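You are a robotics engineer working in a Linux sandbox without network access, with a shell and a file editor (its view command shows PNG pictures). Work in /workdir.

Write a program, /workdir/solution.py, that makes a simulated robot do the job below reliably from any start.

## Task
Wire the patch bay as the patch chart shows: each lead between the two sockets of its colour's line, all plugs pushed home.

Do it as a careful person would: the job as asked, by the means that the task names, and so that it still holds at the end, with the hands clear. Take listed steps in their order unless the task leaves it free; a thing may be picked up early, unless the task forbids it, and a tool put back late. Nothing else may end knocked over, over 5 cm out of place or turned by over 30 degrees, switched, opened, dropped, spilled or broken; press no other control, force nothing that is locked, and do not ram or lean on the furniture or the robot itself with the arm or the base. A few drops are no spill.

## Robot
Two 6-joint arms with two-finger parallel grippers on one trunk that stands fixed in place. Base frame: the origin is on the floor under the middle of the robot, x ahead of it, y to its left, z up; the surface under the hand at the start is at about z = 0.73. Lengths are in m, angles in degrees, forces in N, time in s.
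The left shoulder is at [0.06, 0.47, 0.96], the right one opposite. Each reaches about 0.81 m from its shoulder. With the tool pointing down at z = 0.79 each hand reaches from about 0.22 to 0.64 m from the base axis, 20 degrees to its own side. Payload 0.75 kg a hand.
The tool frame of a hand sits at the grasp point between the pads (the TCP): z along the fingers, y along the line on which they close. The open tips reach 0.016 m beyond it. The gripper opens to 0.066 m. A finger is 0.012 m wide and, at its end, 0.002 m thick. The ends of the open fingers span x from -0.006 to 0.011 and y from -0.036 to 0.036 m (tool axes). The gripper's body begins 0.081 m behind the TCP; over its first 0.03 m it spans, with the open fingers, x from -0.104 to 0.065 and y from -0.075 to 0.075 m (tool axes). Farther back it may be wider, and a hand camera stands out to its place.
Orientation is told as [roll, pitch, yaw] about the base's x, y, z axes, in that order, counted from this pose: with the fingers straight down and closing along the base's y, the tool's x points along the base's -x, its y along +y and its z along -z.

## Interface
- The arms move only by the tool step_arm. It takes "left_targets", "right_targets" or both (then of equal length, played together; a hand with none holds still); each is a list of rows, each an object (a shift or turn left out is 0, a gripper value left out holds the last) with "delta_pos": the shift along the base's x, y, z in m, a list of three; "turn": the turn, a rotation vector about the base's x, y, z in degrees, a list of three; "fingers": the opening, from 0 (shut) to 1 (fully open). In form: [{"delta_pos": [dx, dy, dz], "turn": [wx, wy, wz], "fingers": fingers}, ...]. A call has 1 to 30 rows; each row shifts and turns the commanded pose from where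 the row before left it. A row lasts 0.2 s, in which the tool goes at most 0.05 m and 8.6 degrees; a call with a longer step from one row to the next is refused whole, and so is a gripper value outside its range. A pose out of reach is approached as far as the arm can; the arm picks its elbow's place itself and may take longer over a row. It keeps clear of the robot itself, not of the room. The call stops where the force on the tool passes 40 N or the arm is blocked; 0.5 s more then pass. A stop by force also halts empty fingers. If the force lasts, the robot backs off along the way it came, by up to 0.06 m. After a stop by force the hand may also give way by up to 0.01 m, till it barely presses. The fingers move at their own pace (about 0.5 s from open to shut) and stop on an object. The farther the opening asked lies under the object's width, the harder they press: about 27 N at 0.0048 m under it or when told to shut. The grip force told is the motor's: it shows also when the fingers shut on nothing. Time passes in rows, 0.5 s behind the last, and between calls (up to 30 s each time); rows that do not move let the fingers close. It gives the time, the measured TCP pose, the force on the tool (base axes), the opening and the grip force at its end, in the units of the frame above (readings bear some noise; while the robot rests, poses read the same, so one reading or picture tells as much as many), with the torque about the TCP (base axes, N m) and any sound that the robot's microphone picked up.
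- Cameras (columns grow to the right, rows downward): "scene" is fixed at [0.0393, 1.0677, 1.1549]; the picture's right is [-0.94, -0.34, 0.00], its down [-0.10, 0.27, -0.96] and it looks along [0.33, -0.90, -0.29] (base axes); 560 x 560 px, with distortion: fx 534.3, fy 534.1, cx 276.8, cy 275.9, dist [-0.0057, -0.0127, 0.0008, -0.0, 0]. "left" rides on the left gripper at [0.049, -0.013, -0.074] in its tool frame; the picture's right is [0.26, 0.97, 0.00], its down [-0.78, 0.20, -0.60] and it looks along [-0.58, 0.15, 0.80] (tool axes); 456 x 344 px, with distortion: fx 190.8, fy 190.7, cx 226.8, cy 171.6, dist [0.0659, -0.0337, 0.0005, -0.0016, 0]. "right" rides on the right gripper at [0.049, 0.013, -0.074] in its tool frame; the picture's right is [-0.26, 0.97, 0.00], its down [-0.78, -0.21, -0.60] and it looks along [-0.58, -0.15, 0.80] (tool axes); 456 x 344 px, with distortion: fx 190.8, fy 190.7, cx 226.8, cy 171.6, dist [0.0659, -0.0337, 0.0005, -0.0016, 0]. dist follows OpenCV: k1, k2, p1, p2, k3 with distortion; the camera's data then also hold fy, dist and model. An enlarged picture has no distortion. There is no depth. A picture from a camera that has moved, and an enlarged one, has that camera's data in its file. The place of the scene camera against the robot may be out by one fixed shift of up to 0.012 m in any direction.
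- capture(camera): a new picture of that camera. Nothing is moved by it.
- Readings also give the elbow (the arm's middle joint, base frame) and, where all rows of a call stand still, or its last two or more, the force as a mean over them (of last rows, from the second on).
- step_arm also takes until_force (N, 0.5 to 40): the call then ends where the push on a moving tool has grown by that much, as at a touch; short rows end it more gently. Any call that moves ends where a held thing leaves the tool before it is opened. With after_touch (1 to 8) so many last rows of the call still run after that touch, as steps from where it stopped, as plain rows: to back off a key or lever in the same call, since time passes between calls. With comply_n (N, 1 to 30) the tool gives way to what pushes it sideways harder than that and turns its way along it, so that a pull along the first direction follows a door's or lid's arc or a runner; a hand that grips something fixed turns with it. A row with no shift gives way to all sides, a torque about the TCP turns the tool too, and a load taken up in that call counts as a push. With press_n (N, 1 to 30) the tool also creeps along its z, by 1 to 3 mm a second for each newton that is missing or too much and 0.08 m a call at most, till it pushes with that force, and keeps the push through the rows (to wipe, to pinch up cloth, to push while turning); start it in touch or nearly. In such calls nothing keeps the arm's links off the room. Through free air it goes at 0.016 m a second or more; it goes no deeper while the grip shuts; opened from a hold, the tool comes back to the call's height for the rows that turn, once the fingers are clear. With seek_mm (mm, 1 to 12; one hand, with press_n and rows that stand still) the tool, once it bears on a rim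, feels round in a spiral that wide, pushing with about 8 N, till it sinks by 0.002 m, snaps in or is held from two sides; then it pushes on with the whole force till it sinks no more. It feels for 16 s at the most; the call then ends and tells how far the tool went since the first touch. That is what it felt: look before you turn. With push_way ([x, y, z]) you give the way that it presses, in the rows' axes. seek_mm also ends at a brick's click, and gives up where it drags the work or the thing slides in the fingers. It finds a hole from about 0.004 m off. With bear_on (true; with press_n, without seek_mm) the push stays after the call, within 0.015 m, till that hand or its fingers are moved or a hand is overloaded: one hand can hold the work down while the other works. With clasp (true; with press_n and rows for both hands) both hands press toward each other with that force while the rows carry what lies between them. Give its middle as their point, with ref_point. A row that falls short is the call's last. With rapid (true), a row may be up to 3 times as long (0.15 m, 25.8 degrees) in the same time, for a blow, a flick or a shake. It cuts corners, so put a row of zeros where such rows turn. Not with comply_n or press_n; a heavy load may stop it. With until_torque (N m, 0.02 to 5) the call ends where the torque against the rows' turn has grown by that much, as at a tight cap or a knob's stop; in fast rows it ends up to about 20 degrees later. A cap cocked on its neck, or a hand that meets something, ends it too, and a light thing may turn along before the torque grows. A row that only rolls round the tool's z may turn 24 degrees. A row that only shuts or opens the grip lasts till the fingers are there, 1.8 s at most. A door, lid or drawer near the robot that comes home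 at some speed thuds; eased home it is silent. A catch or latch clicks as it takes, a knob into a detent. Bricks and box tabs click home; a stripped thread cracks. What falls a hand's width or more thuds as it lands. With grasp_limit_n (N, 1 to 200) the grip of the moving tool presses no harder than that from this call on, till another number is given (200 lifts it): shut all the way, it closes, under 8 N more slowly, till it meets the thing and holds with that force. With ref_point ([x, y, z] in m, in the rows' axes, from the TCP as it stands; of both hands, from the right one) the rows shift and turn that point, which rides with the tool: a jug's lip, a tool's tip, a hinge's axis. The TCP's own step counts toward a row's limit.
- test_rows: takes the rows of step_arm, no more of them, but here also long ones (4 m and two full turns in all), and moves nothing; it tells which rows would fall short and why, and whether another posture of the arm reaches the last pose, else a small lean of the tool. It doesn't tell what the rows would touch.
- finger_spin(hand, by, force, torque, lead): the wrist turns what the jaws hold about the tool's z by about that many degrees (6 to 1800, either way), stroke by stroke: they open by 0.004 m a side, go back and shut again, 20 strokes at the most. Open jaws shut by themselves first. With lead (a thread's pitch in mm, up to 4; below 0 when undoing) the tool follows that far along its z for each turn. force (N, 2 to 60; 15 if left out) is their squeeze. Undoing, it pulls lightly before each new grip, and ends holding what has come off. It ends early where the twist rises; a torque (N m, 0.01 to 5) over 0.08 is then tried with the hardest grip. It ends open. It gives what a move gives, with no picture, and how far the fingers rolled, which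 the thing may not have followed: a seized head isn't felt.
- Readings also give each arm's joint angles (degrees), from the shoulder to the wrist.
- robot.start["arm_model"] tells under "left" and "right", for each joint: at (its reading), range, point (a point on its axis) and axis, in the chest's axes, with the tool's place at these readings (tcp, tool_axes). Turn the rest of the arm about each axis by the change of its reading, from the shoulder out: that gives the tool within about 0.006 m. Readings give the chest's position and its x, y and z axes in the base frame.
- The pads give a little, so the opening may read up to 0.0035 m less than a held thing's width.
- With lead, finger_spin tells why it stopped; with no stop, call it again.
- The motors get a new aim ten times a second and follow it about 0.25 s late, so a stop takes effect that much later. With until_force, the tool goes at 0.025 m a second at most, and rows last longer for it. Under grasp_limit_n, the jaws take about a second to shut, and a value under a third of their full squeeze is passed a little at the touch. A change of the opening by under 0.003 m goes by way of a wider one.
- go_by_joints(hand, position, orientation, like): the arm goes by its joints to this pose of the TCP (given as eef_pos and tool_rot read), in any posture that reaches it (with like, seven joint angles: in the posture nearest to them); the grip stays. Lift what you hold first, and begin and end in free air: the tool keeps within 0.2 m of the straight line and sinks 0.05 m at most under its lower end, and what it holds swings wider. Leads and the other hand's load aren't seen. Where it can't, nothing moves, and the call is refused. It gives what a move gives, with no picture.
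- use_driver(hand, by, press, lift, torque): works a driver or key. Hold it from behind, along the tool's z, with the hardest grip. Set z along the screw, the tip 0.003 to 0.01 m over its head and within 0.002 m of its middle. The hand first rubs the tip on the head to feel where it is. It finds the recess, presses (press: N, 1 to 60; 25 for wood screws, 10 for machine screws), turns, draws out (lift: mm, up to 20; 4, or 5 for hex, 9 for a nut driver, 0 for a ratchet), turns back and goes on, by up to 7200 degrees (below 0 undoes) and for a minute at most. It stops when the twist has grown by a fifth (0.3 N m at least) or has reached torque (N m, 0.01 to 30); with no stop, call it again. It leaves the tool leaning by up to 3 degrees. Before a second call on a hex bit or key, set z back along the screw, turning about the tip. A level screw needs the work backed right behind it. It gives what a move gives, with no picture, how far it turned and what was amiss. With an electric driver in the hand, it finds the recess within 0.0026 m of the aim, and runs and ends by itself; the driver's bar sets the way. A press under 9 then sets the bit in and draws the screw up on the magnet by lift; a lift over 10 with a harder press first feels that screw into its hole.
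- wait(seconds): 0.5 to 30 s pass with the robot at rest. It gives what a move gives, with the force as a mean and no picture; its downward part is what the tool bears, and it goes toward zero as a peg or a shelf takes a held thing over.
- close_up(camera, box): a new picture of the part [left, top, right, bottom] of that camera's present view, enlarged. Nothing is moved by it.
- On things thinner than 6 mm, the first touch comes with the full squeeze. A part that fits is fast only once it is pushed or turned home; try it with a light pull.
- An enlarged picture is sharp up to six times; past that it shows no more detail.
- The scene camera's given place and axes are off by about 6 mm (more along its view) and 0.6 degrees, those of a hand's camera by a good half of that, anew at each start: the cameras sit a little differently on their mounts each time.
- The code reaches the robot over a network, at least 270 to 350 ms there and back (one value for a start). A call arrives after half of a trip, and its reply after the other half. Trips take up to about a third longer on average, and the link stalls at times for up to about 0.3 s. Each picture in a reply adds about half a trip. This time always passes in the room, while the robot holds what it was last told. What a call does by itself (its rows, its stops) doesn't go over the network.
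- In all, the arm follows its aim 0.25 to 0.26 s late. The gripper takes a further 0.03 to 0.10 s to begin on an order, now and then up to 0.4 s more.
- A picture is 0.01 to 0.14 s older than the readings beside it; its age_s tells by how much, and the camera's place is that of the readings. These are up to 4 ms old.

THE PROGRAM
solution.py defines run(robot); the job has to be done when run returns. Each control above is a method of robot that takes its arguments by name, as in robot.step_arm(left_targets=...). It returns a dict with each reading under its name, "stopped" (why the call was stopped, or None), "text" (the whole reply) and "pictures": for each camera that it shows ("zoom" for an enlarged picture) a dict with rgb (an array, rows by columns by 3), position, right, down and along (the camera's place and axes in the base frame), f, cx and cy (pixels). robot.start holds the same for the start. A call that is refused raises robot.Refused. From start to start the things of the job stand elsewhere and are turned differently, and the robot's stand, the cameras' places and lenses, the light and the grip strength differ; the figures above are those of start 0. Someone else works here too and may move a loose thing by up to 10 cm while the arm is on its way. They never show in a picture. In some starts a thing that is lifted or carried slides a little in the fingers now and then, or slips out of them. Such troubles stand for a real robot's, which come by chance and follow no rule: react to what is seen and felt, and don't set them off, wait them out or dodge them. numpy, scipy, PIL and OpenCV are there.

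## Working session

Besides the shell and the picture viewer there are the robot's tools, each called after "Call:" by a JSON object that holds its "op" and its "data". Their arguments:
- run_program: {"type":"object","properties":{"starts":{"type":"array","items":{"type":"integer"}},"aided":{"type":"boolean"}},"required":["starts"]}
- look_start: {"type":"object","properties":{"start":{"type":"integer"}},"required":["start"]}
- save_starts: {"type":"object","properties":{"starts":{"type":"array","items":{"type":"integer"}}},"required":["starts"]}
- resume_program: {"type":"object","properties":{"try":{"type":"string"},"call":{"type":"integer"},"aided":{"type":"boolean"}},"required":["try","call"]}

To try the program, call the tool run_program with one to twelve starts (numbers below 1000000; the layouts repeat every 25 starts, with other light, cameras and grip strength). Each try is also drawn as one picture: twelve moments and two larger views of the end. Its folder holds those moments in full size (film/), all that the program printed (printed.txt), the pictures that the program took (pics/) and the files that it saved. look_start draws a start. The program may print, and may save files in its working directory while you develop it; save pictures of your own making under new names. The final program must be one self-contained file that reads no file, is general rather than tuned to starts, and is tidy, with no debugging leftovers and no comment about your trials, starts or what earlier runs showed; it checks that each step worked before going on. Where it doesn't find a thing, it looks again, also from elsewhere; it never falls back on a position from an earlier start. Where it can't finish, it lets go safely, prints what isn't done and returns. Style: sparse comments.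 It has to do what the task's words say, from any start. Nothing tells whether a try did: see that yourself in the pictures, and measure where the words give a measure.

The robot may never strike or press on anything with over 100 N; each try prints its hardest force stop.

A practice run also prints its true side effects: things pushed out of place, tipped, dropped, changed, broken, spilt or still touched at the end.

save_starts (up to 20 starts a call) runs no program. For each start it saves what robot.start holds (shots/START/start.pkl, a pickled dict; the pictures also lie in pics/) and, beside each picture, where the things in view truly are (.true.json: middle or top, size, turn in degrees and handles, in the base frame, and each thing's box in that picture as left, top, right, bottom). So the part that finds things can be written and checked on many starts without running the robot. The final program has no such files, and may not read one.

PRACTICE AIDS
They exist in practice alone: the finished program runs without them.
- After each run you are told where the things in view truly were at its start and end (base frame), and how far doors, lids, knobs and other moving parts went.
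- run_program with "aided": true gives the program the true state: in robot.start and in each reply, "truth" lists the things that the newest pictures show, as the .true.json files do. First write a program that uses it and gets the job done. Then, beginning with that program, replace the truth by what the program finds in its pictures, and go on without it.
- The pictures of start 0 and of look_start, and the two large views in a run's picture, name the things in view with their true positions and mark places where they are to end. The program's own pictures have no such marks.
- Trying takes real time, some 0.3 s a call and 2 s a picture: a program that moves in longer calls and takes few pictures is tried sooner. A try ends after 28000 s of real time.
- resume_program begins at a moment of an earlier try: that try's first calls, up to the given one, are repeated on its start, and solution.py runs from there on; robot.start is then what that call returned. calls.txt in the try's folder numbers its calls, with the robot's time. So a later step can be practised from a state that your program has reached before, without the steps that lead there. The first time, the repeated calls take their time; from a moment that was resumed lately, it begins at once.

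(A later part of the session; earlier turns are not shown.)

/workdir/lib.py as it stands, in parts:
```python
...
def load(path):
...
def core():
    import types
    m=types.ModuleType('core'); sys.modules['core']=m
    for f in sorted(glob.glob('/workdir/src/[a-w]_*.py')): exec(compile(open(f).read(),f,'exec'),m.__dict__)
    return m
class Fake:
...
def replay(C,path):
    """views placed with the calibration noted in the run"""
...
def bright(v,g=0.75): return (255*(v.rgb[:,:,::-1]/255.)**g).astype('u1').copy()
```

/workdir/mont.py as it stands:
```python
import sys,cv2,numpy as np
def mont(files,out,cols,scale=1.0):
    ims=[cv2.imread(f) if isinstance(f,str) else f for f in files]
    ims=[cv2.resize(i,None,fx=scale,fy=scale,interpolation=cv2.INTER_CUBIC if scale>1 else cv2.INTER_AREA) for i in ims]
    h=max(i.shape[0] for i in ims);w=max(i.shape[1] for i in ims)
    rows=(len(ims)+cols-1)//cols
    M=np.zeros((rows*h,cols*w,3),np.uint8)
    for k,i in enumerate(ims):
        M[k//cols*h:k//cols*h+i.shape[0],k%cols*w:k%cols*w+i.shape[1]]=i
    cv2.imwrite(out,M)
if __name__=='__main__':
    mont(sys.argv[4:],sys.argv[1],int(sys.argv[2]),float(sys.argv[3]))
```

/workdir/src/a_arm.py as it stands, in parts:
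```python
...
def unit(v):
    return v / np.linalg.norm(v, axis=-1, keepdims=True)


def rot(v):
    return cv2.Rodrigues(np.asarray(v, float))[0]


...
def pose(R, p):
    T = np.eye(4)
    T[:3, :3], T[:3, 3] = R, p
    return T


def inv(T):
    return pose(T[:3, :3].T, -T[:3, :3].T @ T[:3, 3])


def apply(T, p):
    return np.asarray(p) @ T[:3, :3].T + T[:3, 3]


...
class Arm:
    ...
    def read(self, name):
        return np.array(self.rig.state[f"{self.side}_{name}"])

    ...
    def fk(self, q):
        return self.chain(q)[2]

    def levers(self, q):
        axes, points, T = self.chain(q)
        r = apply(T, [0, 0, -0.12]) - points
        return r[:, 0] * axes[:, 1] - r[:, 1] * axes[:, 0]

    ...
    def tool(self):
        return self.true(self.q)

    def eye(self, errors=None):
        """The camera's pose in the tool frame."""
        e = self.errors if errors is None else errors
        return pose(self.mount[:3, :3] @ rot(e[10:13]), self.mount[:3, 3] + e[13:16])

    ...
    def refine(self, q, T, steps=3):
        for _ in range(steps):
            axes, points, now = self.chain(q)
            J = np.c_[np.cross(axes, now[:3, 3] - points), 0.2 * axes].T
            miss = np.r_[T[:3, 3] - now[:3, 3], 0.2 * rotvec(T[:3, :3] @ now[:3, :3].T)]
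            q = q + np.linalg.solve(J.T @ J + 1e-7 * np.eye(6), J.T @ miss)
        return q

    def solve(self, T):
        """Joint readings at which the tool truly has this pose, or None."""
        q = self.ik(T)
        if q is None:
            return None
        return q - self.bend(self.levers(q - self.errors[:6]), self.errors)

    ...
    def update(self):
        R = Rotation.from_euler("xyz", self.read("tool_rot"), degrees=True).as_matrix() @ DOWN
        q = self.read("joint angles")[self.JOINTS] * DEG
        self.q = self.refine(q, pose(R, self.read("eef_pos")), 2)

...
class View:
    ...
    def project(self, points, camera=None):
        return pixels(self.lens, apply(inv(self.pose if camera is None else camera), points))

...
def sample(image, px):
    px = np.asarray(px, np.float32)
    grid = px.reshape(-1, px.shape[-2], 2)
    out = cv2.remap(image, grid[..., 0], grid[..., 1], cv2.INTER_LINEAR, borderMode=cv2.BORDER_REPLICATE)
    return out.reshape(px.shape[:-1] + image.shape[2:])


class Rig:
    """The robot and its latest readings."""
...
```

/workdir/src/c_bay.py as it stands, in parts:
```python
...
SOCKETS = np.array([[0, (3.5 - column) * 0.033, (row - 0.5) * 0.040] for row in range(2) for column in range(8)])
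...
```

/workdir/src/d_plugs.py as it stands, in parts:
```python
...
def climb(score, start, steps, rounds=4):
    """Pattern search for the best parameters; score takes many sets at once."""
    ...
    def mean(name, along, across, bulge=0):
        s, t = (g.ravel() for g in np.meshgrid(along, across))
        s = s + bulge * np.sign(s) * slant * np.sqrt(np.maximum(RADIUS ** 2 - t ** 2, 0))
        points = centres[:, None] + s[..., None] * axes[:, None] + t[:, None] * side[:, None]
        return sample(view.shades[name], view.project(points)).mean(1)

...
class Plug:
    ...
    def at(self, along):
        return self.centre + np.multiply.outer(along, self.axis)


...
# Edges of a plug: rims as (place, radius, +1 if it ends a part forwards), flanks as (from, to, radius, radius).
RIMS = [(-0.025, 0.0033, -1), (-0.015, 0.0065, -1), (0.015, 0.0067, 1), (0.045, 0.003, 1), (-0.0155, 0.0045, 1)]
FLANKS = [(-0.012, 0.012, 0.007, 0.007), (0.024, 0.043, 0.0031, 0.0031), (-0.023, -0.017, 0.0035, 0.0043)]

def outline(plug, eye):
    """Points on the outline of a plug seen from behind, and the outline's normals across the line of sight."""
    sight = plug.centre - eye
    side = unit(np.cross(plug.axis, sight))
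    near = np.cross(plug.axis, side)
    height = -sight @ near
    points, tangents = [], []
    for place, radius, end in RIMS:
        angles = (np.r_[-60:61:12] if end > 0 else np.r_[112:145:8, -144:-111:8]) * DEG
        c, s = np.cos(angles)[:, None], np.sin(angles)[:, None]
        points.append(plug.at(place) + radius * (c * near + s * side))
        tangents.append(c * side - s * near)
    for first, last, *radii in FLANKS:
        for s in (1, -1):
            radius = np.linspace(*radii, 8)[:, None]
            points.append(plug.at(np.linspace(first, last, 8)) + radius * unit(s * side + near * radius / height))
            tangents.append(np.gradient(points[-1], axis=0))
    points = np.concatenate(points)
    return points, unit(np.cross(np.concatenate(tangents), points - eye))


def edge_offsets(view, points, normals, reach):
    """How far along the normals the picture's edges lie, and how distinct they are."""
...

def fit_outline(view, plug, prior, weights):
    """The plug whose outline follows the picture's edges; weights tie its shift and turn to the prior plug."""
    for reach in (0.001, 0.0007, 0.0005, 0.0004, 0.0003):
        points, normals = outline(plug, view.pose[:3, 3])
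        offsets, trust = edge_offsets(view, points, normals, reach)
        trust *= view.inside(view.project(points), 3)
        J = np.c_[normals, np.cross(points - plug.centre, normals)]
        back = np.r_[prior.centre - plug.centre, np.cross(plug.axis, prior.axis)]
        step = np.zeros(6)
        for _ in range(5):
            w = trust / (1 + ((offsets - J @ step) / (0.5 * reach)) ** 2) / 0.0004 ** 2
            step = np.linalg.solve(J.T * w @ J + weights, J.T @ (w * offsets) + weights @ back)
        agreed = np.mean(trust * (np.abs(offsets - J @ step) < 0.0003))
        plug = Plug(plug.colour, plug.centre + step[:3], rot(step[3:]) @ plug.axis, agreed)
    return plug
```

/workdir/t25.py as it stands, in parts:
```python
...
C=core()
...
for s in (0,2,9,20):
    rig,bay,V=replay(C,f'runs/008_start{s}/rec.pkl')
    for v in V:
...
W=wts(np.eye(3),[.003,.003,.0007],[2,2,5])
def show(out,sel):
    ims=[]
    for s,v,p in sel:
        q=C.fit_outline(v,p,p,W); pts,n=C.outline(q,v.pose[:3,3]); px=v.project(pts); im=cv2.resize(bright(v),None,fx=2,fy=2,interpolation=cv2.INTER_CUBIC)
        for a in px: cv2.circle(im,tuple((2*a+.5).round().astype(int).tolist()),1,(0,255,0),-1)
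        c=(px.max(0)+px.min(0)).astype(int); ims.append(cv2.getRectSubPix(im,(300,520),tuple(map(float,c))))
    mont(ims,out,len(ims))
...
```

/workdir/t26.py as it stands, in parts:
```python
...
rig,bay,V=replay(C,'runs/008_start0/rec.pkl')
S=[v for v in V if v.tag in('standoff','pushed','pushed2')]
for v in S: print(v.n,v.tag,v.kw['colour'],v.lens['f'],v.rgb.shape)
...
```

View /workdir/v/a.png

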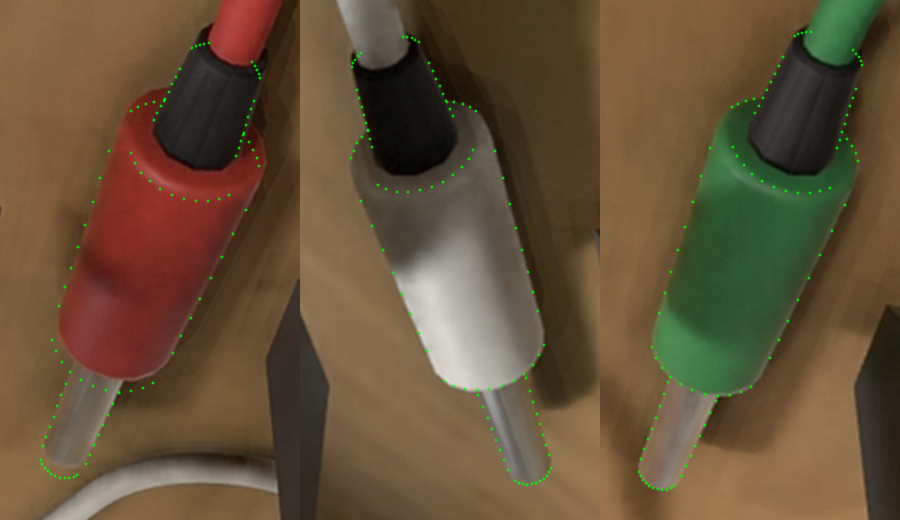

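```bash
cd /workdir && cat > t27.py <<'E'
from lib import *
from mont import mont
import t25
from t25 import C,S,W,wts
def edge_score(v,q):
    pts,n=C.outline(q,v.pose[:3,3]); a=C.sample(v.soft,v.project(np.stack([pts+0.0004*n,pts-0.0004*n])))
    return np.minimum(np.linalg.norm(a[0]-a[1],axis=1),2.0).mean()
def coarse(v,p):
    side=np.cross(C.Z,p.axis)
    def mk(x): return C.Plug(p.colour,p.centre+x[0]*p.axis+x[1]*side,C.rot(C.Z*x[2])@p.axis,0)
    f=lambda X: np.array([edge_score(v,mk(x)) for x in X])
    b,s=max((C.climb(f,[a,0,0],[0.0005,0.0004,0.8*C.DEG],2) for a in np.arange(-4,4.1,1)*1e-3),key=lambda t:t[1]); 
    return mk(b),b,s
C.RIMS[4]=(-0.015,0.0042,1); C.RIMS[1]=(-0.0147,0.0065,-1); C.RIMS[2]=(0.0148,0.0066,1); C.FLANKS[0]=(-0.012,0.012,0.0067,0.0067)
S2=[]
for s,v,p in S:
    q,b,sc=coarse(v,p); print(s,v.tag,p.colour,b*[1e3,1e3,57.3],round(sc,2)); S2.append((s,v,q))
S=S2
for it in range(4):
    H=0;g=0;o=[]
    names=[('R',i,k) for i in range(5) for k in(0,1)]+[('F',i,k) for i in range(3) for k in(2,3)]
    for s,v,p in S:
        q=C.fit_outline(v,p,p,W,(0.0005,0.0004,0.0003)); eye=v.pose[:3,3]; pts,n=C.outline(q,eye); off,tr=C.edge_offsets(v,pts,n,0.0004); cols=[]
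        for t,i,k in names:
            L=C.RIMS if t=='R' else C.FLANKS; old=L[i]; new=list(old); new[k]+=1e-4; L[i]=tuple(new); cols.append(((C.outline(q,eye)[0]-pts)*n).sum(1)/1e-4); L[i]=old
        D=np.array(cols).T; J=np.c_[n,np.cross(pts-q.centre,n)]; w=tr/(1+(off/0.0003)**2)/0.0004**2
        back=np.r_[p.centre-q.centre,np.cross(q.axis,p.axis)]
        A=J.T*w@J+W; B=J.T*w@D; H=H+D.T*w@D-B.T@np.linalg.solve(A,B); g=g+D.T@(w*off)-B.T@np.linalg.solve(A,J.T@(w*off)+W@back)
        o.append((q.score,(q.centre[2]-0.737)*1000,q.axis[2]/C.DEG))
    H=H+np.eye(len(g))/0.0005**2; e=np.zeros(len(g)); e[2]=e[4]=1; H+=np.outer(e,e)*1e12
    d=np.linalg.solve(H,g)
    for (t,i,k),x in zip(names,d):
        L=C.RIMS if t=='R' else C.FLANKS; new=list(L[i]); new[k]+=x; L[i]=tuple(new)
    print(np.mean(o,0),np.std(o,0))
print(np.array(C.RIMS)[:,:2]*1000,np.array(C.FLANKS)*1000)
t25.show('v/a.png',[x for x in S if x[1].tag=='low'][::2][:4])
E
sed -i 's/def fit_outline(view, plug, prior, weights):/def fit_outline(view, plug, prior, weights, reaches=(0.0005, 0.0004, 0.0003)):/; s/for reach in (0.001, 0.0007, 0.0005, 0.0004, 0.0003):/for reach in reaches:/' src/d_plugs.py; python3 t27.py
```

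```text
18
0 low red [-2.75  0.   -0.4 ] 1.49
0 down red [-2.75 -0.4  -2.4 ] 1.46
0 low white [-3.5  0.  -2.4] 1.63
0 down white [5.25 0.8  2.4 ] 1.33
0 low green [-2.25  0.4   0.  ] 1.54
0 down green [-4.   0.2 -0.8] 1.61
2 down red [-1.75  0.    0.4 ] 1.62
2 down blue [-3.75  0.   -0.8 ] 1.53
9 down red [-1.75  0.2  -0.8 ] 1.53
9 low white [-2.25  0.4   0.8 ] 1.64
9 down white [-3.25 -0.2   1.6 ] 1.65
9 low purple [-1.25  0.   -1.6 ] 1.71
9 down green [-1.25  0.4  -0.4 ] 1.63
20 low red [-0.75  0.    0.8 ] 1.63
20 down red [-1.5  0.   0. ] 1.71
20 down white [-2.   0.   0.4] 1.62
20 low green [-1.75  0.2  -0.8 ] 1.62
20 down green [-4.75  0.2  -0.8 ] 1.65
[ 0.69 -0.26  0.18] [0.07 0.25 0.69]
[ 0.75 -0.18 -0.35] [0.1  0.29 0.61]
[ 0.83 -0.13 -0.44] [0.12 0.39 0.74]
[ 0.86 -0.03 -0.39] [0.11 0.41 0.92]
[[-24.93   2.8 ]
 [-14.68   6.27]
 [ 14.78   6.85]
 [ 44.15   3.02]
 [-15.21   4.07]] [[-12.    12.     6.67   6.7 ]
 [ 24.    43.     3.15   3.1 ]
 [-23.   -17.     3.15   3.83]]
```

View /workdir/v/a.png

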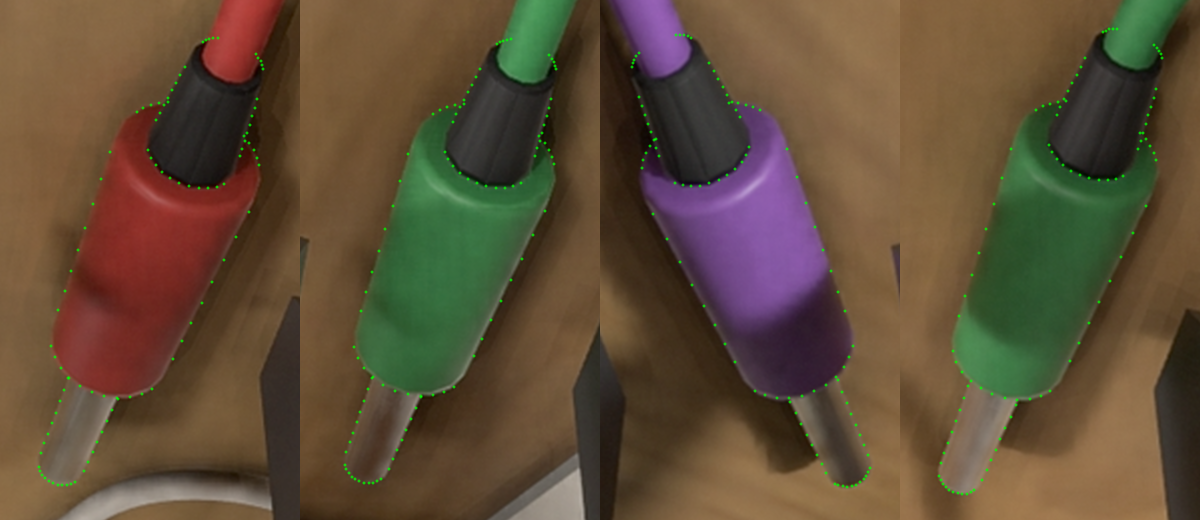

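```bash
cd /workdir && python3 - <<'E'
s=open('src/d_plugs.py').read()
i=s.index("RIMS = ["); j=s.index("\n\n\ndef outline")
s=s[:i]+"RIMS = [(-0.0242, 0.0029, -1), (-0.0147, 0.0063, -1), (0.0148, 0.0068, 1), (0.0442, 0.003, 1), (-0.0152, 0.0041, 1)]\nFLANKS = [(-0.012, 0.012, 0.0067, 0.0067), (0.026, 0.043, 0.0031, 0.0031), (-0.023, -0.017, 0.0031, 0.0038)]"+s[j:]
open('src/d_plugs.py','w').write(s)
E
cat > t28.py <<'E'
from lib import *
from mont import mont
C=core()
np.set_printoptions(precision=2)
def wts(R,sp,sr):
    W=np.zeros((6,6)); W[:3,:3]=R@np.diag(np.array(sp)**-2.)@R.T; W[3:,3:]=R@np.diag((np.array(sr)*C.DEG)**-2.)@R.T; return W
def edge_score(v,q):
    pts,n=C.outline(q,v.pose[:3,3]); a=C.sample(v.soft,v.project(np.stack([pts+0.0004*n,pts-0.0004*n])))
    return np.minimum(np.linalg.norm(a[0]-a[1],axis=1),2.0).mean()
def held_fit(v,g):
    T=v.tool; R=T[:3,:3]; p=C.Plug(g['colour'],C.apply(T,g['centre']*[1,0,1]),R@C.unit(g['axis']*[1,0,1]),0)
    up=np.cross(R[:,1],p.axis)
    def mk(x): return C.Plug(p.colour,p.centre+x[0]*p.axis+x[1]*R[:,1]+x[3]*up,C.rot(R[:,1]*x[2])@p.axis,0)
    f=lambda X: np.array([edge_score(v,mk(x)) for x in X])
    G=np.array([[a*1e-3,y*1e-3,t*C.DEG,0] for a in np.arange(-14,6,1) for y in(-1,-.5,0,.5,1) for t in range(-8,26,2)]); sc=f(G)
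    b,s=max((C.climb(f,G[k],[0.0005,0.0003,1*C.DEG,0.0007],2) for k in np.argsort(-sc)[:4]),key=lambda t:t[1])
    q=mk(b); return C.fit_outline(v,q,q,wts(R,[.002,.0007,.002],[1,5,1]))
if __name__=='__main__':
  ims=[]
  for s in (0,2,9,20):
    rig,bay,V=replay(C,f'runs/008_start{s}/rec.pkl')
    for v in V:
        if v.tag in('lifted','standoff','pushed') and 'held' in v.kw:
            q=held_fit(v,v.kw['held']); I=C.inv(v.tool); c=C.apply(I,q.centre); a=I[:3,:3]@q.axis
            o=[s,v.n,v.tag,q.colour,round(q.score,2),c*1000,round(np.arctan2(a[2],-a[0])/C.DEG,1),round(a[1]/C.DEG,1)]
            if 'sock' in v.kw: o+=['tip',(C.apply(C.inv(bay.pose),q.at(0.045))-C.SOCKETS[v.kw['sock']])*1000,(bay.pose[:3,:3].T@q.axis)[1:]/C.DEG]
            print(*o)
            if s==0 and 'sock' in v.kw:
                pts,n=C.outline(q,v.pose[:3,3]); t=np.arange(0,6.28,0.26); pts=np.r_[pts,C.apply(bay.pose,C.SOCKETS[v.kw['sock']]+0.0037*np.c_[0*t,np.cos(t),np.sin(t)])]
                px=v.project(pts); im=cv2.resize(bright(v),None,fx=2.5,fy=2.5,interpolation=cv2.INTER_CUBIC)
                for a in px: cv2.circle(im,tuple((2.5*a+.75).round().astype(int).tolist()),1,(0,255,0),-1)
                ims.append(cv2.getRectSubPix(im,(300,800),tuple(map(float,1.25*(px.max(0)+px.min(0))))))
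  mont(ims[:6],'v/a.png',6,0.85)
E
time python3 t28.py
```

```text
0 67 lifted red 0.78 [5.14 0.01 9.74] 22.1 0.5
0 70 standoff red 0.91 [ 5.41  0.41 10.48] 21.8 0.2 tip [-10.6    0.41  -1.13] [0.77 0.71]
0 72 standoff red 0.95 [ 5.45  0.09 10.35] 21.8 0.1 tip [-4.04 -1.89 -1.71] [0.19 0.26]
0 75 pushed red 0.58 [ 7.09 -0.7   8.15] 11.8 -0.2 tip [ 6.34 -2.7   0.61] [-1.2   7.74]
0 94 lifted white 0.88 [ 7.53  0.03 10.83] 22.0 1.0
0 97 standoff white 0.89 [ 7.97  0.16 10.73] 22.0 0.4 tip [-12.78   2.32   1.01] [1.18 0.95]
0 99 standoff white 0.94 [ 7.91  0.24 10.71] 22.0 0.4 tip [-7.6  -0.09  0.5 ] [0.04 0.45]
0 106 pushed white 0.52 [ 8.91 -0.52 13.33] 14.4 0.0 tip [10.01 -3.03 -5.8 ] [-0.28  5.74]
0 125 lifted green 0.87 [4.1  0.04 9.44] 21.7 -0.2
0 128 standoff green 0.94 [ 4.14 -0.2  10.12] 18.8 -0.4 tip [-11.    -3.16   0.3 ] [-0.79  3.59]
0 130 standoff green 0.94 [4.93 0.16 9.44] 19.4 -0.1 tip [-4.51 -2.31 -0.38] [-0.37  3.06]
0 133 pushed green 0.63 [ 4.72 -0.24  9.  ] 11.7 0.3 tip [ 7.88 -2.56  1.85] [-0.21  8.67]
0 152 lifted orange 0.35 [7.17 1.37 9.5 ] 50.7 0.0
2 63 lifted red 0.89 [ 5.85 -0.39  9.71] 21.8 -0.6
2 66 standoff red 0.87 [ 6.36 -0.55  9.27] 21.9 -0.7 tip [-9.99  1.44  1.39] [0.14 0.7 ]
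2 68 standoff red 0.87 [ 6.17 -0.28  9.34] 21.8 -0.5 tip [-5.52 -2.35  0.92] [-0.48  0.59]
2 71 pushed red 0.76 [11.74 -0.3   9.57] 14.8 0.8 tip [-2.02 -6.02 -7.1 ] [-1.83  2.07]
2 90 lifted white 0.89 [8.85 0.67 8.69] 23.0 -0.4
2 93 standoff white 0.78 [8.62 0.72 8.09] 22.4 -0.7 tip [-14.16   0.55   4.17] [ 0.22 -0.01]
2 95 standoff white 0.8 [8.81 0.62 8.43] 22.6 -0.5 tip [-6.54 -0.45  1.34] [-0.58  0.13]
2 103 pushed white 0.77 [9.65 0.76 7.77] 18.2 -0.9 tip [16.64  0.68  1.17] [-1.65  2.38]
2 122 lifted blue 0.88 [ 6.72  0.79 10.38] 21.0 -0.6
2 125 standoff blue 0.72 [ 6.97  0.68 10.14] 21.7 -0.1 tip [-16.57   1.96  -0.85] [-0.23 -0.11]
2 127 standoff blue 0.85 [ 6.7   0.52 10.52] 20.7 0.1 tip [-9.27  3.51 -0.33] [0.48 1.29]
2 130 pushed blue 0.93 [8.43 0.64 9.21] 21.5 0.7 tip [-1.01 13.33 -2.38] [ 2.37 -2.84]
9 67 lifted red 0.86 [ 4.33 -0.41  9.38] 21.9 0.1
9 70 standoff red 0.91 [ 5.22 -0.73  8.75] 22.5 -0.3 tip [-11.68   0.23   1.74] [0.58 0.12]
9 72 standoff red 0.94 [ 4.71 -0.52  9.55] 22.1 -0.3 tip [-5.19 -1.11 -0.07] [-0.06 -0.09]
9 75 pushed red 0.78 [ 5.6  -0.69  9.72] 12.1 1.2 tip [ 9.98 -1.05 -0.14] [0.36 7.26]
9 94 lifted white 0.93 [ 4.95 -0.42  8.86] 22.0 -0.8
9 97 standoff white 0.96 [ 5.05 -0.04  8.67] 22.0 -0.7 tip [-14.21   0.99   3.96] [-0.1  -0.25]
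9 99 standoff white 0.95 [ 5.13 -0.2   8.91] 22.1 -0.7 tip [-4.38  2.48  1.65] [-0.42  0.3 ]
9 105 pushed white 0.53 [6.18 0.45 8.65] 4.0 -0.5 tip [-0.83  8.53 -0.8 ] [ 0.35 15.69]
9 124 lifted purple 0.92 [ 3.91 -0.38  8.52] 20.5 -0.8
9 127 standoff purple 0.93 [ 4.39 -0.23  7.97] 20.8 -0.1 tip [-11.46   1.72   1.93] [0.24 1.43]
9 129 standoff purple 0.95 [ 4.91 -0.14  7.52] 21.3 -0.2 tip [-4.11 -0.51  1.16] [-0.32  0.61]
9 132 pushed purple 0.73 [ 4.4  -0.28  8.13] 17.3 -0.8 tip [17.06  0.28 -0.4 ] [-0.43  2.53]
9 151 lifted green 0.89 [ 5.39 -0.7  10.12] 21.3 1.0
9 154 standoff green 0.92 [ 5.77 -0.59  9.54] 21.7 0.3 tip [-15.89  -2.44   0.05] [0.58 0.52]
9 156 standoff green 0.84 [ 5.85 -0.38  9.67] 21.2 0.4 tip [-6.48 -1.9  -1.08] [0.69 0.95]
9 162 pushed green 0.6 [ 6.59 -0.97  8.93] 6.5 0.8 tip [ 3.41 -4.28 -0.8 ] [ 4.94 13.1 ]
20 69 lifted red 0.87 [ 4.66  0.13 10.31] 20.0 -0.2
20 72 standoff red 0.92 [ 4.69 -0.53 10.04] 19.9 -0.4 tip [-11.08   0.94  -0.33] [0.37 2.05]
20 74 standoff red 0.94 [ 4.86 -0.11 10.27] 20.0 -0.2 tip [-3.69 -2.16 -0.76] [-0.27  2.17]
20 77 pushed red 0.85 [10.55  0.2   9.8 ] 10.4 0.3 tip [ 0.51 -5.52 -3.09] [-3.74  6.52]
20 96 lifted white 0.85 [5.31 0.08 9.75] 22.2 0.8
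20 99 standoff white 0.92 [ 5.57 -0.04  9.77] 22.3 0.4 tip [-12.46   1.76   4.7 ] [0.8  0.26]
20 101 standoff white 0.93 [ 5.71 -0.26  9.43] 22.5 0.3 tip [-5.3   0.59 -0.41] [0.73 0.03]
20 107 pushed white 0.5 [ 6.42 -0.85  8.39] 11.5 0.5 tip [ 3.77 -5.68 -4.55] [0.31 8.77]
20 126 lifted green 0.9 [ 5.57 -0.09  9.57] 23.3 0.9
20 129 standoff green 0.92 [5.73 0.17 9.75] 23.4 0.5 tip [-13.79  -0.23  -0.7 ] [ 0.34 -0.93]
20 131 standoff green 0.92 [5.56 0.04 9.81] 23.2 0.4 tip [-4.96 -0.38 -0.74] [ 0.34 -0.68]
20 134 pushed green 0.89 [10.5   0.27  7.18] 31.1 1.0 tip [ 1.83 -5.52 -2.84] [ -2.01 -12.85]
real	4m33.499s
user	4m31.323s
sys	0m0.473s
```

View /workdir/v/a.png

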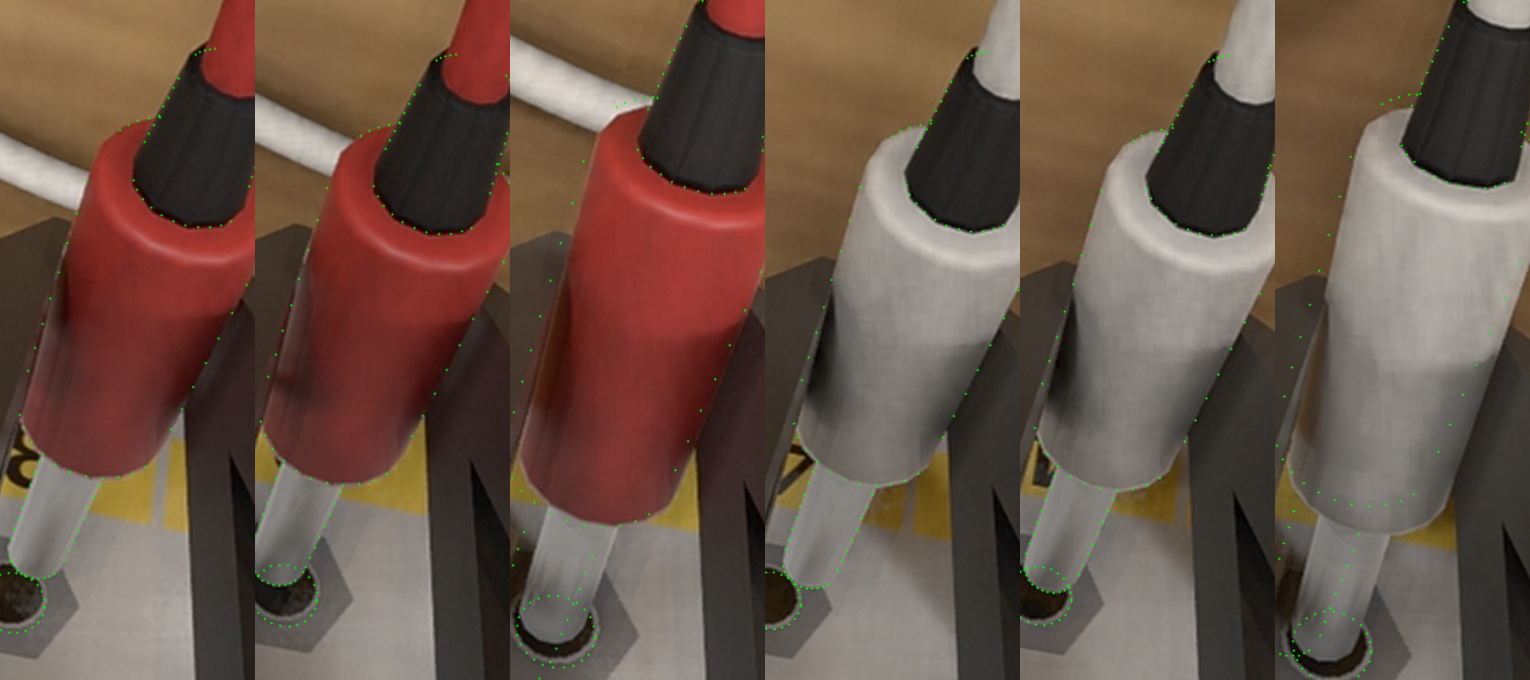

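```bash
cd /workdir && cat > t29.py <<'E'
from lib import *
C=core()
np.set_printoptions(precision=2)
def loadq(path):
    out=[]
    with open(path,'rb') as f:
        while True:
            try: e=pickle.load(f)
            except Exception: break
            if e[0]=='start':
                for p in e[2]['pictures'].values(): p['rgb']=cv2.imdecode(np.frombuffer(p.pop('png'),'u1'),1)
            out.append(e)
    return out
def feed(path):
    log=loadq(path); rig=C.Rig(Fake(log[0][2])); D=[[],[]]
    cmd=[a.fk(a.q) for a in rig.arms]; qc=[a.q.copy() for a in rig.arms]
    for name,args,r in log[1:]:
        if name!='step_arm': continue
        rig.state.update(r)
        for i,a in enumerate(rig.arms):
            q0=a.q.copy(); a.update(); rows=args.get(a.side+'_targets')
            if not rows: continue
            qs=[qc[i]]
            for w in rows:
                cmd[i]=C.pose(C.rot(np.array(w.get('turn',[0,0,0]))*C.DEG)@cmd[i][:3,:3],cmd[i][:3,3]+w.get('delta_pos',[0,0,0])); qs.append(a.refine(qs[-1],cmd[i],3))
            qc[i]=qs[-1]
            if r['stopped'] or 'press_n' in args: cmd[i]=a.fk(a.q); qc[i]=a.q.copy(); continue
            D[i].append(np.r_[(qc[i]-a.q)/C.DEG,(qs[-1]-qs[max(-3,-len(qs))])/C.DEG,a.levers(a.q),a.tool[2,3],r['time'],(a.q-q0)/C.DEG,a.q/C.DEG])
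    return [np.array(d) for d in D]
if __name__=='__main__':
  for path in sorted(glob.glob('runs/00[8]_*/rec.pkl'))+sorted(glob.glob('runs/007_*/rec.pkl'))[:3]:
    for i,d in enumerate(feed(path)):
        d=d[d[:,18]>0.79]
        if len(d)<8: continue
        o=[]
        for j in range(6):
            m=np.abs(d[:,6+j])>(0.8 if j<3 else -1)
            A=np.c_[np.ones(m.sum()),np.tanh(d[m,6+j]*3),d[m,12+j]-d[m,12+j].mean()]
            k=np.linalg.lstsq(A,d[m,j],rcond=None)[0]; o.append(f"{k[0]:5.2f} {k[1]:4.2f} {k[2]:5.1f} s{(d[m,j]-A@k).std():4.2f}")
        print(path[5:16],i,len(d),' | '.join(o))
E
python3 t29.py
```

```text
008_start0/ 0 34  0.02 0.40   0.0 s0.38 | -0.00 0.62  -4.8 s0.31 |  0.15 0.39  -2.3 s0.92 | -0.13 0.30   7.0 s1.47 | -1.28 0.55  -1.6 s1.43 |  0.15 0.14 -78949.5 s1.56
008_start0/ 1 15  0.06 0.32   0.0 s0.25 |  0.79 0.96  -5.3 s0.20 | -1.33 1.04   9.4 s0.66 |  0.06 0.47  33.5 s0.86 |  0.32 0.16 -12.9 s0.73 |  0.16 0.17 71527.1 s0.96
008_start2/ 0 20  0.21 0.19   0.0 s0.18 |  0.33 0.93  -4.3 s0.53 | -0.57 1.02  12.8 s1.51 | -0.47 0.25  27.8 s0.78 | -0.11 -0.10 -24.6 s1.08 |  0.70 0.23 -10939.1 s1.01
008_start2/ 1 20  0.15 0.19   0.0 s0.18 |  0.27 0.74  -5.5 s0.34 | -0.19 0.95  -2.5 s1.32 |  0.41 -0.12 -16.5 s1.31 | -0.88 0.57  -1.0 s1.82 | -0.26 -0.09 32462.8 s1.48
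008_start20 0 30  0.15 0.23   0.0 s0.38 |  0.37 0.78  -5.4 s0.38 | -0.21 0.54   6.5 s1.23 | -0.50 0.63  30.9 s0.90 | -0.66 0.24 -26.2 s1.36 |  0.57 0.48 35074.2 s1.12
008_start20 1 15  0.21 0.20   0.0 s0.21 |  0.56 0.91  -5.9 s0.17 | -1.19 0.87  19.1 s0.47 | -0.07 0.71  39.0 s0.90 |  0.36 0.14 -20.8 s0.57 |  0.20 0.22 47356.4 s1.13
008_start9/ 0 26  0.06 0.14   0.0 s0.17 |  0.09 0.93  -4.7 s0.52 | -0.31 0.60  -7.3 s1.57 | -0.12 0.20  15.8 s0.73 | -0.50 -0.32 -12.7 s1.73 |  0.12 0.10 11681.3 s0.92
008_start9/ 1 23 -0.11 0.23   0.0 s0.22 |  0.01 0.83  -6.5 s0.44 |  0.31 0.35   1.7 s0.99 |  0.05 0.07  13.6 s0.75 | -1.02 0.10   0.8 s1.33 |  0.01 0.13 25264.4 s0.60
007_start1/ 0 32  0.20 -0.08   0.0 s0.37 |  0.47 0.51  -4.9 s0.40 | -1.20 0.40  17.0 s0.45 |  0.34 0.48  22.2 s0.45 |  0.59 0.04 -19.0 s0.52 | -0.37 0.15 -30322.2 s0.64
007_start1/ 1 31 -0.00 0.28   0.0 s0.32 |  0.50 0.42   0.7 s0.33 | -0.71 0.39  17.3 s0.42 |  0.16 0.35  30.4 s0.36 |  0.12 -0.02 -27.8 s0.51 | -0.05 0.46 102572.5 s0.40
007_start11 0 32 -0.01 0.14   0.0 s0.28 |  0.20 0.55  -2.6 s0.32 | -0.85 0.50  16.8 s0.45 |  0.32 0.40  24.4 s0.43 |  0.41 0.12 -11.9 s0.55 | -0.37 0.15 -33730.3 s0.46
007_start11 1 31  0.49 -0.14   0.0 s0.16 |  0.83 0.47  -0.2 s0.42 | -1.20 0.48  20.5 s0.62 | -0.11 0.27  32.3 s0.30 |  0.43 -0.00 -41.3 s0.66 |  0.53 0.26 -68359.4 s0.34
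007_start12 0 32 -0.07 0.28   0.0 s0.32 |  0.34 0.46  -4.0 s0.34 | -0.53 0.42  10.2 s0.48 |  0.60 0.40  17.1 s0.48 |  0.17 -0.05 -13.5 s0.41 | -0.41 0.27 -53981.6 s0.52
007_start12 1 31  0.20 0.10   0.0 s0.17 |  0.15 0.39   1.5 s0.43 | -0.67 0.52  18.2 s0.54 |  0.16 0.41  39.3 s0.33 |  0.16 -0.03 -14.2 s0.45 |  0.11 0.36 196779.9 s0.37
```

```bash
cd /workdir && cat > t30.py <<'E'
from t29 import *
np.set_printoptions(precision=2,linewidth=220,formatter={'float':lambda x:f'{x:6.2f}'})
d=feed('runs/008_start0/rec.pkl')[0]
for r in d: print(f'{r[19]:6.1f} z{r[18]:.3f}','lag',r[:6],'last',r[6:12],'q',r[26:32].round())
E
python3 t30.py; grep -n "" runs/008_start0/calls.txt | sed -n 55,80p | cut -c1-150
```

```text
   1.8 z0.972 lag [  0.28   0.19   0.28  -0.46  -0.45   0.78] last [  6.57  -6.23  16.30  -8.16 -15.55  11.74] q [ 37.00 -25.00 134.00 -14.00  56.00  43.00]
  51.7 z0.913 lag [ -0.20   0.77  -2.30   0.79   0.18  -0.88] last [  4.36  12.08 -13.25  -5.47   5.32   5.35] q [ 78.00  24.00  99.00 -56.00  61.00 109.00]
  54.3 z0.870 lag [ -0.51   0.19  -0.03   0.46  -0.69  -0.15] last [ -6.47   1.36   3.03  -5.12  -6.60   5.23] q [ 65.00  26.00 105.00 -65.00  48.00 118.00]
  56.3 z0.867 lag [ -0.54   0.19  -0.93   0.90  -0.14  -0.11] last [ -2.43   1.82  -5.02   9.07   7.29  -0.28] q [ 62.00  29.00  98.00 -52.00  59.00 117.00]
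  58.7 z0.862 lag [  0.20   0.60  -0.85   0.69   0.48  -0.85] last [  0.63   0.66   0.56  -2.13   0.88 -12.31] q [ 63.00  30.00  99.00 -55.00  60.00  93.00]
  61.4 z0.837 lag [  0.24   0.51  -0.35   0.08   0.03   0.41] last [  2.36   2.95   3.91 -11.68   3.91  18.83] q [ 70.00  33.00 116.00 -91.00  60.00 149.00]
  66.6 z0.909 lag [  0.02  -0.75  -0.10  -0.92  -0.60   0.98] last [ -1.92  -2.96   6.34  14.18 -10.40 -20.37] q [ 36.00  11.00 114.00  30.00  24.00 -35.00]
  69.6 z0.894 lag [  0.25   0.58  -1.43   0.07   0.60   0.29] last [  1.99   3.15  -5.10  -4.67   6.85  12.42] q [ 47.00  20.00  99.00 -16.00  40.00  43.00]
  72.0 z0.891 lag [ -0.57  -0.74  -0.63   1.31   0.12  -0.61] last [ -1.20  -0.38   1.18   4.34  -3.17   8.04] q [ 45.00  19.00 101.00  -9.00  34.00  60.00]
  74.7 z0.938 lag [ -0.46  -0.28  -1.24   0.68   0.71  -0.49] last [ -1.62  -0.15  -1.60   3.93  14.25  -2.76] q [ 39.00  15.00  95.00  12.00  79.00  42.00]
  79.7 z0.931 lag [ -0.13  -0.67   0.28   0.25  -0.60  -0.30] last [  4.67  -4.62   7.29 -10.05 -10.16   8.49] q [ 48.00   5.00 109.00  -5.00  60.00  55.00]
  84.6 z0.929 lag [ -0.07  -0.25  -0.16   0.31  -0.47  -0.19] last [  5.23  -1.64   6.29 -18.40  -4.96  18.92] q [ 58.00  -0.00 123.00 -38.00  46.00  88.00]
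  91.5 z0.984 lag [ -0.53   1.60   0.13  -4.63   0.18   4.39] last [-24.50 -10.14   7.55 -32.94 -17.67  17.76] q [ 15.00 -46.00 165.00 -108.00  14.00 122.00]
  96.6 z0.966 lag [ -0.69   0.86  -0.61   0.77  -0.27  -0.76] last [ -4.18   2.39  -3.52  11.80   2.10 -14.73] q [ 36.00 -23.00 133.00 -12.00  55.00  46.00]
 100.7 z0.802 lag [  0.78   0.48  -0.53  -0.15  -1.64  -0.00] last [  0.58   6.37  -3.27   6.34  -2.39 -17.97] q [ 29.00  23.00 116.00  38.00  38.00 -90.00]
 102.6 z0.802 lag [  1.03  -0.87   0.36  -0.72  -1.86   0.83] last [  0.79  -1.88   1.78   0.57  -2.75  -0.12] q [ 29.00  23.00 117.00  39.00  35.00 -91.00]
 105.0 z0.760 lag [  0.99   0.45  -0.88  -0.88  -1.59   1.03] last [  0.16   4.41  -0.97   4.28  -3.51  -4.84] q [ 29.00  29.00 117.00  45.00  30.00 -98.00]
 106.6 z0.752 lag [  0.41   0.57  -0.94  -1.38  -1.41   1.82] last [ -0.58   1.64  -0.40   1.27  -0.83  -1.63] q [ 29.00  31.00 117.00  47.00  29.00 -100.00]
 108.5 z0.751 lag [  0.30   0.55  -0.94  -0.97  -2.10   1.09] last [  0.00   0.00  -0.00  -0.00   0.00   0.00] q [ 30.00  31.00 117.00  47.00  30.00 -100.00]
 110.6 z0.802 lag [  0.26  -0.74  -0.54  -0.66  -1.49   0.74] last [ -0.10  -5.14  -1.07  -5.56   4.04   6.46] q [ 29.00  23.00 117.00  38.00  35.00 -89.00]
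 115.8 z0.773 lag [  0.19   0.51  -1.23   0.87  -0.01  -0.58] last [  2.35   1.12   0.07  -7.24  -1.34  19.41] q [ 55.00  35.00  99.00 -29.00  39.00  82.00]
 117.0 z0.776 lag [ -0.35   0.31  -1.21   1.56  -0.16  -1.58] last [ -2.67   0.19  -1.46   1.53  -2.44  -2.58] q [ 53.00  36.00  98.00 -28.00  37.00  81.00]
 118.8 z0.776 lag [ -0.42   0.38  -1.22   1.23   0.12  -1.58] last [ -0.86   0.66  -1.33   1.12   0.25  -2.37] q [ 52.00  36.00  96.00 -27.00  36.00  78.00]
 130.1 z0.771 lag [ -0.00   0.01   0.00   0.01  -0.04  -0.10] last [  0.00   0.00   0.00   0.00   0.00   0.00] q [ 50.00  39.00  92.00 -22.00  40.00  71.00]
 143.5 z0.777 lag [ -0.07  -0.04   0.07  -0.15   0.18   0.24] last [  0.00   0.00   0.00   0.00   0.00   0.00] q [ 47.00  42.00  83.00 -16.00  48.00  61.00]
 145.2 z0.828 lag [  0.31  -0.97   0.62   0.20  -0.01   0.27] last [  0.91  -3.62   1.22   0.47   2.52   0.00] q [ 49.00  35.00  85.00 -15.00  53.00  61.00]
 148.4 z0.978 lag [ -0.41  -0.42   1.47  -0.31  -0.29  -0.01] last [ -5.08 -13.86   5.89   2.68   5.48  -7.34] q [ 36.00 -25.00 132.00 -11.00  56.00  47.00]
 152.3 z0.795 lag [  1.32   0.36   0.17  -3.46  -2.25   3.39] last [  1.80   9.31 -10.25   3.50  -0.07 -14.49] q [ 52.00  36.00  94.00  19.00  29.00 -52.00]
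 154.1 z0.803 lag [  1.08  -1.05   0.91  -3.39  -2.67   3.71] last [  1.03  -1.25  -1.20  -3.66  -0.50   4.65] q [ 54.00  36.00  92.00  15.00  29.00 -48.00]
 156.3 z0.763 lag [  0.52   0.24   1.35  -3.19  -2.80   3.45] last [ -0.14   3.45   0.19   1.96  -3.59  -1.75] q [ 54.00  41.00  92.00  18.00  24.00 -50.00]
 158.2 z0.755 lag [  0.38   0.69   1.26  -3.56  -2.77   3.80] last [ -0.25   0.97  -0.06   0.87  -0.71  -1.05] q [ 53.00  42.00  92.00  20.00  23.00 -52.00]
 160.0 z0.754 lag [  0.38   0.54   1.21  -4.09  -2.82   4.05] last [  0.00   0.00  -0.00  -0.00   0.00   0.00] q [ 53.00  42.00  92.00  20.00  23.00 -52.00]
 161.9 z0.796 lag [  0.57  -1.64   0.94  -2.77  -2.56   3.05] last [ -0.11  -4.11  -0.84  -2.34   4.27   2.27] q [ 53.00  37.00  92.00  15.00  29.00 -48.00]
 166.2 z0.785 lag [  0.49   0.59   0.37   0.05   0.06   0.92] last [  0.72   0.37   0.69  -5.51   1.60  19.42] q [ 58.00  38.00  91.00 -28.00  44.00  82.00]
 167.4 z0.779 lag [ -0.11   0.55  -0.57   1.06  -0.15  -0.66] last [ -3.18   0.80  -1.24   2.01  -3.62  -2.96] q [ 55.00  39.00  91.00 -27.00  41.00  81.00]
 169.1 z0.779 lag [ -0.20   0.72  -0.97   1.02   0.48  -0.52] last [ -0.87   0.61  -1.46   1.43   0.34  -2.88] q [ 54.00  39.00  89.00 -25.00  41.00  78.00]
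 171.4 z0.779 lag [ -0.28   0.68  -0.97   0.96   0.70  -0.56] last [ -0.78   0.72  -1.45   0.49   0.42  -1.29] q [ 54.00  40.00  88.00 -25.00  41.00  77.00]
 172.6 z0.778 lag [ -0.92   0.84  -1.37   0.74   0.21  -0.89] last [ -0.76   0.74  -1.50   0.49   0.45  -1.28] q [ 53.00  41.00  87.00 -24.00  42.00  76.00]
 173.8 z0.774 lag [ -0.93   0.36  -1.12   0.31  -0.14  -0.74] last [ -0.75   0.77  -1.55   0.50   0.49  -1.27] q [ 53.00  42.00  85.00 -23.00  43.00  74.00]
 175.1 z0.773 lag [ -1.55   0.60  -1.63   0.09  -0.76  -1.16] last [ -0.73   0.80  -1.60   0.50   0.52  -1.26] q [ 53.00  43.00  84.00 -22.00  44.00  73.00]
 176.3 z0.771 lag [ -2.03   0.67  -2.07  -0.58  -1.17  -0.88] last [ -0.72   0.82  -1.66   0.50   0.56  -1.25] q [ 52.00  43.00  83.00 -21.00  45.00  72.00]
 178.2 z0.771 lag [ -2.01   0.51  -1.80  -0.70  -1.41  -0.85] last [  0.00   0.00   0.00  -0.00  -0.00   0.00] q [ 52.00  43.00  83.00 -21.00  45.00  72.00]
 198.5 z0.780 lag [ -0.16   0.07  -0.08   0.25   0.29   0.07] last [  0.00   0.00   0.00   0.00   0.00   0.00] q [ 50.00  45.00  78.00 -16.00  48.00  63.00]
 200.1 z0.828 lag [  0.36  -1.16   0.62   0.04   0.10   0.48] last [  0.91  -3.52   1.21   0.42   2.45   0.04] q [ 52.00  37.00  81.00 -15.00  53.00  63.00]
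 203.6 z0.983 lag [ -0.18  -0.18   1.71  -0.66  -0.54   1.06] last [ -5.49 -12.91   5.52   2.65   5.49  -7.57] q [ 36.00 -25.00 132.00 -11.00  56.00  46.00]
 207.5 z0.797 lag [  0.26   0.36   0.78   0.14  -3.52  -0.19] last [ -1.32   7.10  -4.39   6.55  -2.29 -16.86] q [ 12.00  27.00 110.00  36.00  38.00 -84.00]
 209.3 z0.803 lag [  0.77  -0.91   1.76   0.10  -3.38  -0.06] last [  0.91  -2.12   1.10  -0.46  -1.13   0.34] q [ 13.00  26.00 111.00  36.00  36.00 -84.00]
 211.5 z0.762 lag [  0.60   0.48   0.96   1.05  -3.31  -1.45] last [ -0.03   4.48  -0.76   3.86  -2.49  -5.30] q [ 13.00  32.00 110.00  41.00  32.00 -91.00]
 213.4 z0.751 lag [  0.16   0.50   1.04   1.58  -3.42  -1.84] last [ -0.17   1.08  -0.09   1.06  -0.59  -1.55] q [ 13.00  34.00 110.00  42.00  32.00 -92.00]
 215.1 z0.751 lag [  0.18   0.44   1.00   0.76  -3.68  -0.80] last [  0.00   0.00  -0.00  -0.00   0.00   0.00] q [ 13.00  34.00 110.00  43.00  32.00 -94.00]
 217.0 z0.801 lag [  0.19  -1.07   0.96  -0.39  -3.34   0.56] last [ -0.05  -5.10  -0.81  -5.12   3.98   6.17] q [ 13.00  27.00 110.00  36.00  37.00 -85.00]
 223.5 z0.774 lag [  0.03   1.09  -1.14   0.40  -0.09   0.12] last [ -4.30   5.54  -5.27   0.12  -1.73  -3.46] q [ 59.00  43.00  83.00 -25.00  48.00  81.00]
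 224.7 z0.773 lag [ -0.11   0.68  -0.67   0.48  -0.15   0.33] last [ -1.51   0.48  -0.98   0.81  -3.04  -2.13] q [ 57.00  44.00  81.00 -24.00  45.00  78.00]
 226.8 z0.773 lag [ -0.22   0.87  -1.10   0.56   0.42   0.24] last [ -0.94   0.66  -1.29   0.47   0.33  -1.06] q [ 56.00  45.00  80.00 -24.00  45.00  77.00]
 234.2 z0.771 lag [  0.01   0.04  -0.06   0.00   0.02   0.01] last [  0.00   0.00   0.00   0.00   0.00   0.00] q [ 55.00  47.00  75.00 -20.00  49.00  72.00]
 245.0 z0.776 lag [ -0.01  -0.00   0.03   0.06  -0.14  -0.14] last [  0.00   0.00   0.00   0.00   0.00   0.00] q [ 53.00  50.00  68.00 -16.00  55.00  66.00]
 246.6 z0.823 lag [  0.32  -1.05   0.26   0.20   0.44  -0.19] last [  0.91  -3.41   1.29   0.31   2.27   0.15] q [ 55.00  43.00  72.00 -15.00  59.00  67.00]
 250.0 z0.985 lag [ -0.67  -0.18   1.94  -0.37  -1.01  -0.39] last [ -7.13 -13.69   6.11   3.26   4.90  -9.72] q [ 37.00 -25.00 131.00 -11.00  57.00  47.00]
 254.4 z0.798 lag [  0.84   0.65   1.27   1.96  -4.03  -2.68] last [  1.02   6.14  -1.68   7.91  -3.06 -19.58] q [ 32.00  19.00 125.00  41.00  36.00 -100.00]
 256.8 z0.803 lag [  0.75  -0.60   1.55   1.83  -4.19  -1.98] last [  2.72  -1.89  -0.10   0.07  -2.59   4.05] q [ 35.00  18.00 125.00  41.00  33.00 -96.00]
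 259.1 z0.763 lag [  0.40   1.31   1.90   4.70  -4.26  -4.94] last [ -0.10   5.09   0.00   7.77  -3.48  -8.27] q [ 34.00  25.00 125.00  50.00  28.00 -105.00]
 261.1 z0.763 lag [  0.91   2.94   1.91   4.85  -4.24  -5.34] last [ -0.09   1.61  -0.31   2.29  -0.74  -2.56] q [ 34.00  26.00 124.00  53.00  27.00 -109.00]
 262.9 z0.751 lag [  0.94   1.01   2.07   4.83  -3.75  -5.47] last [  0.00  -0.00  -0.00  -0.00   0.00   0.00] q [ 34.00  28.00 124.00  53.00  26.00 -109.00]
 264.8 z0.801 lag [  0.81  -0.57   2.28   1.92  -3.75  -2.79] last [  0.42  -6.37   0.66  -8.89   4.64   9.69] q [ 35.00  18.00 125.00  41.00  33.00 -96.00]
 266.7 z0.802 lag [  0.67  -0.45   2.21   2.16  -3.78  -2.77] last [  0.00   0.00  -0.00  -0.00   0.00   0.00] q [ 35.00  18.00 125.00  41.00  33.00 -96.00]
 271.0 z0.970 lag [  0.13   0.07   1.36  -0.54  -0.53   0.31] last [  0.87  -2.74   0.24  -3.62   2.07  10.87] q [ 37.00 -23.00 133.00 -13.00  56.00  48.00]
55:55 96.6 s step_arm
56:56 100.7 s step_arm
57:57 101.0 s close_up
58:58 102.6 s step_arm
59:59 102.9 s close_up
60:60 105.0 s step_arm
61:61 105.3 s close_up
62:62 106.6 s step_arm
63:63 107.0 s close_up
64:64 108.5 s step_arm
65:65 109.0 s close_up
66:66 110.6 s step_arm
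67:67 110.9 s close_up
68:68 115.8 s step_arm
69:69 117.0 s step_arm
70:70 117.3 s close_up
71:71 118.8 s step_arm
72:72 119.1 s close_up
73:73 119.9 s capture
74:74 128.1 s step_arm
75:75 128.4 s close_up
76:76 130.1 s step_arm
77:77 141.8 s step_arm
78:78 142.1 s close_up
79:79 143.5 s step_arm
80:80 145.2 s step_arm
```

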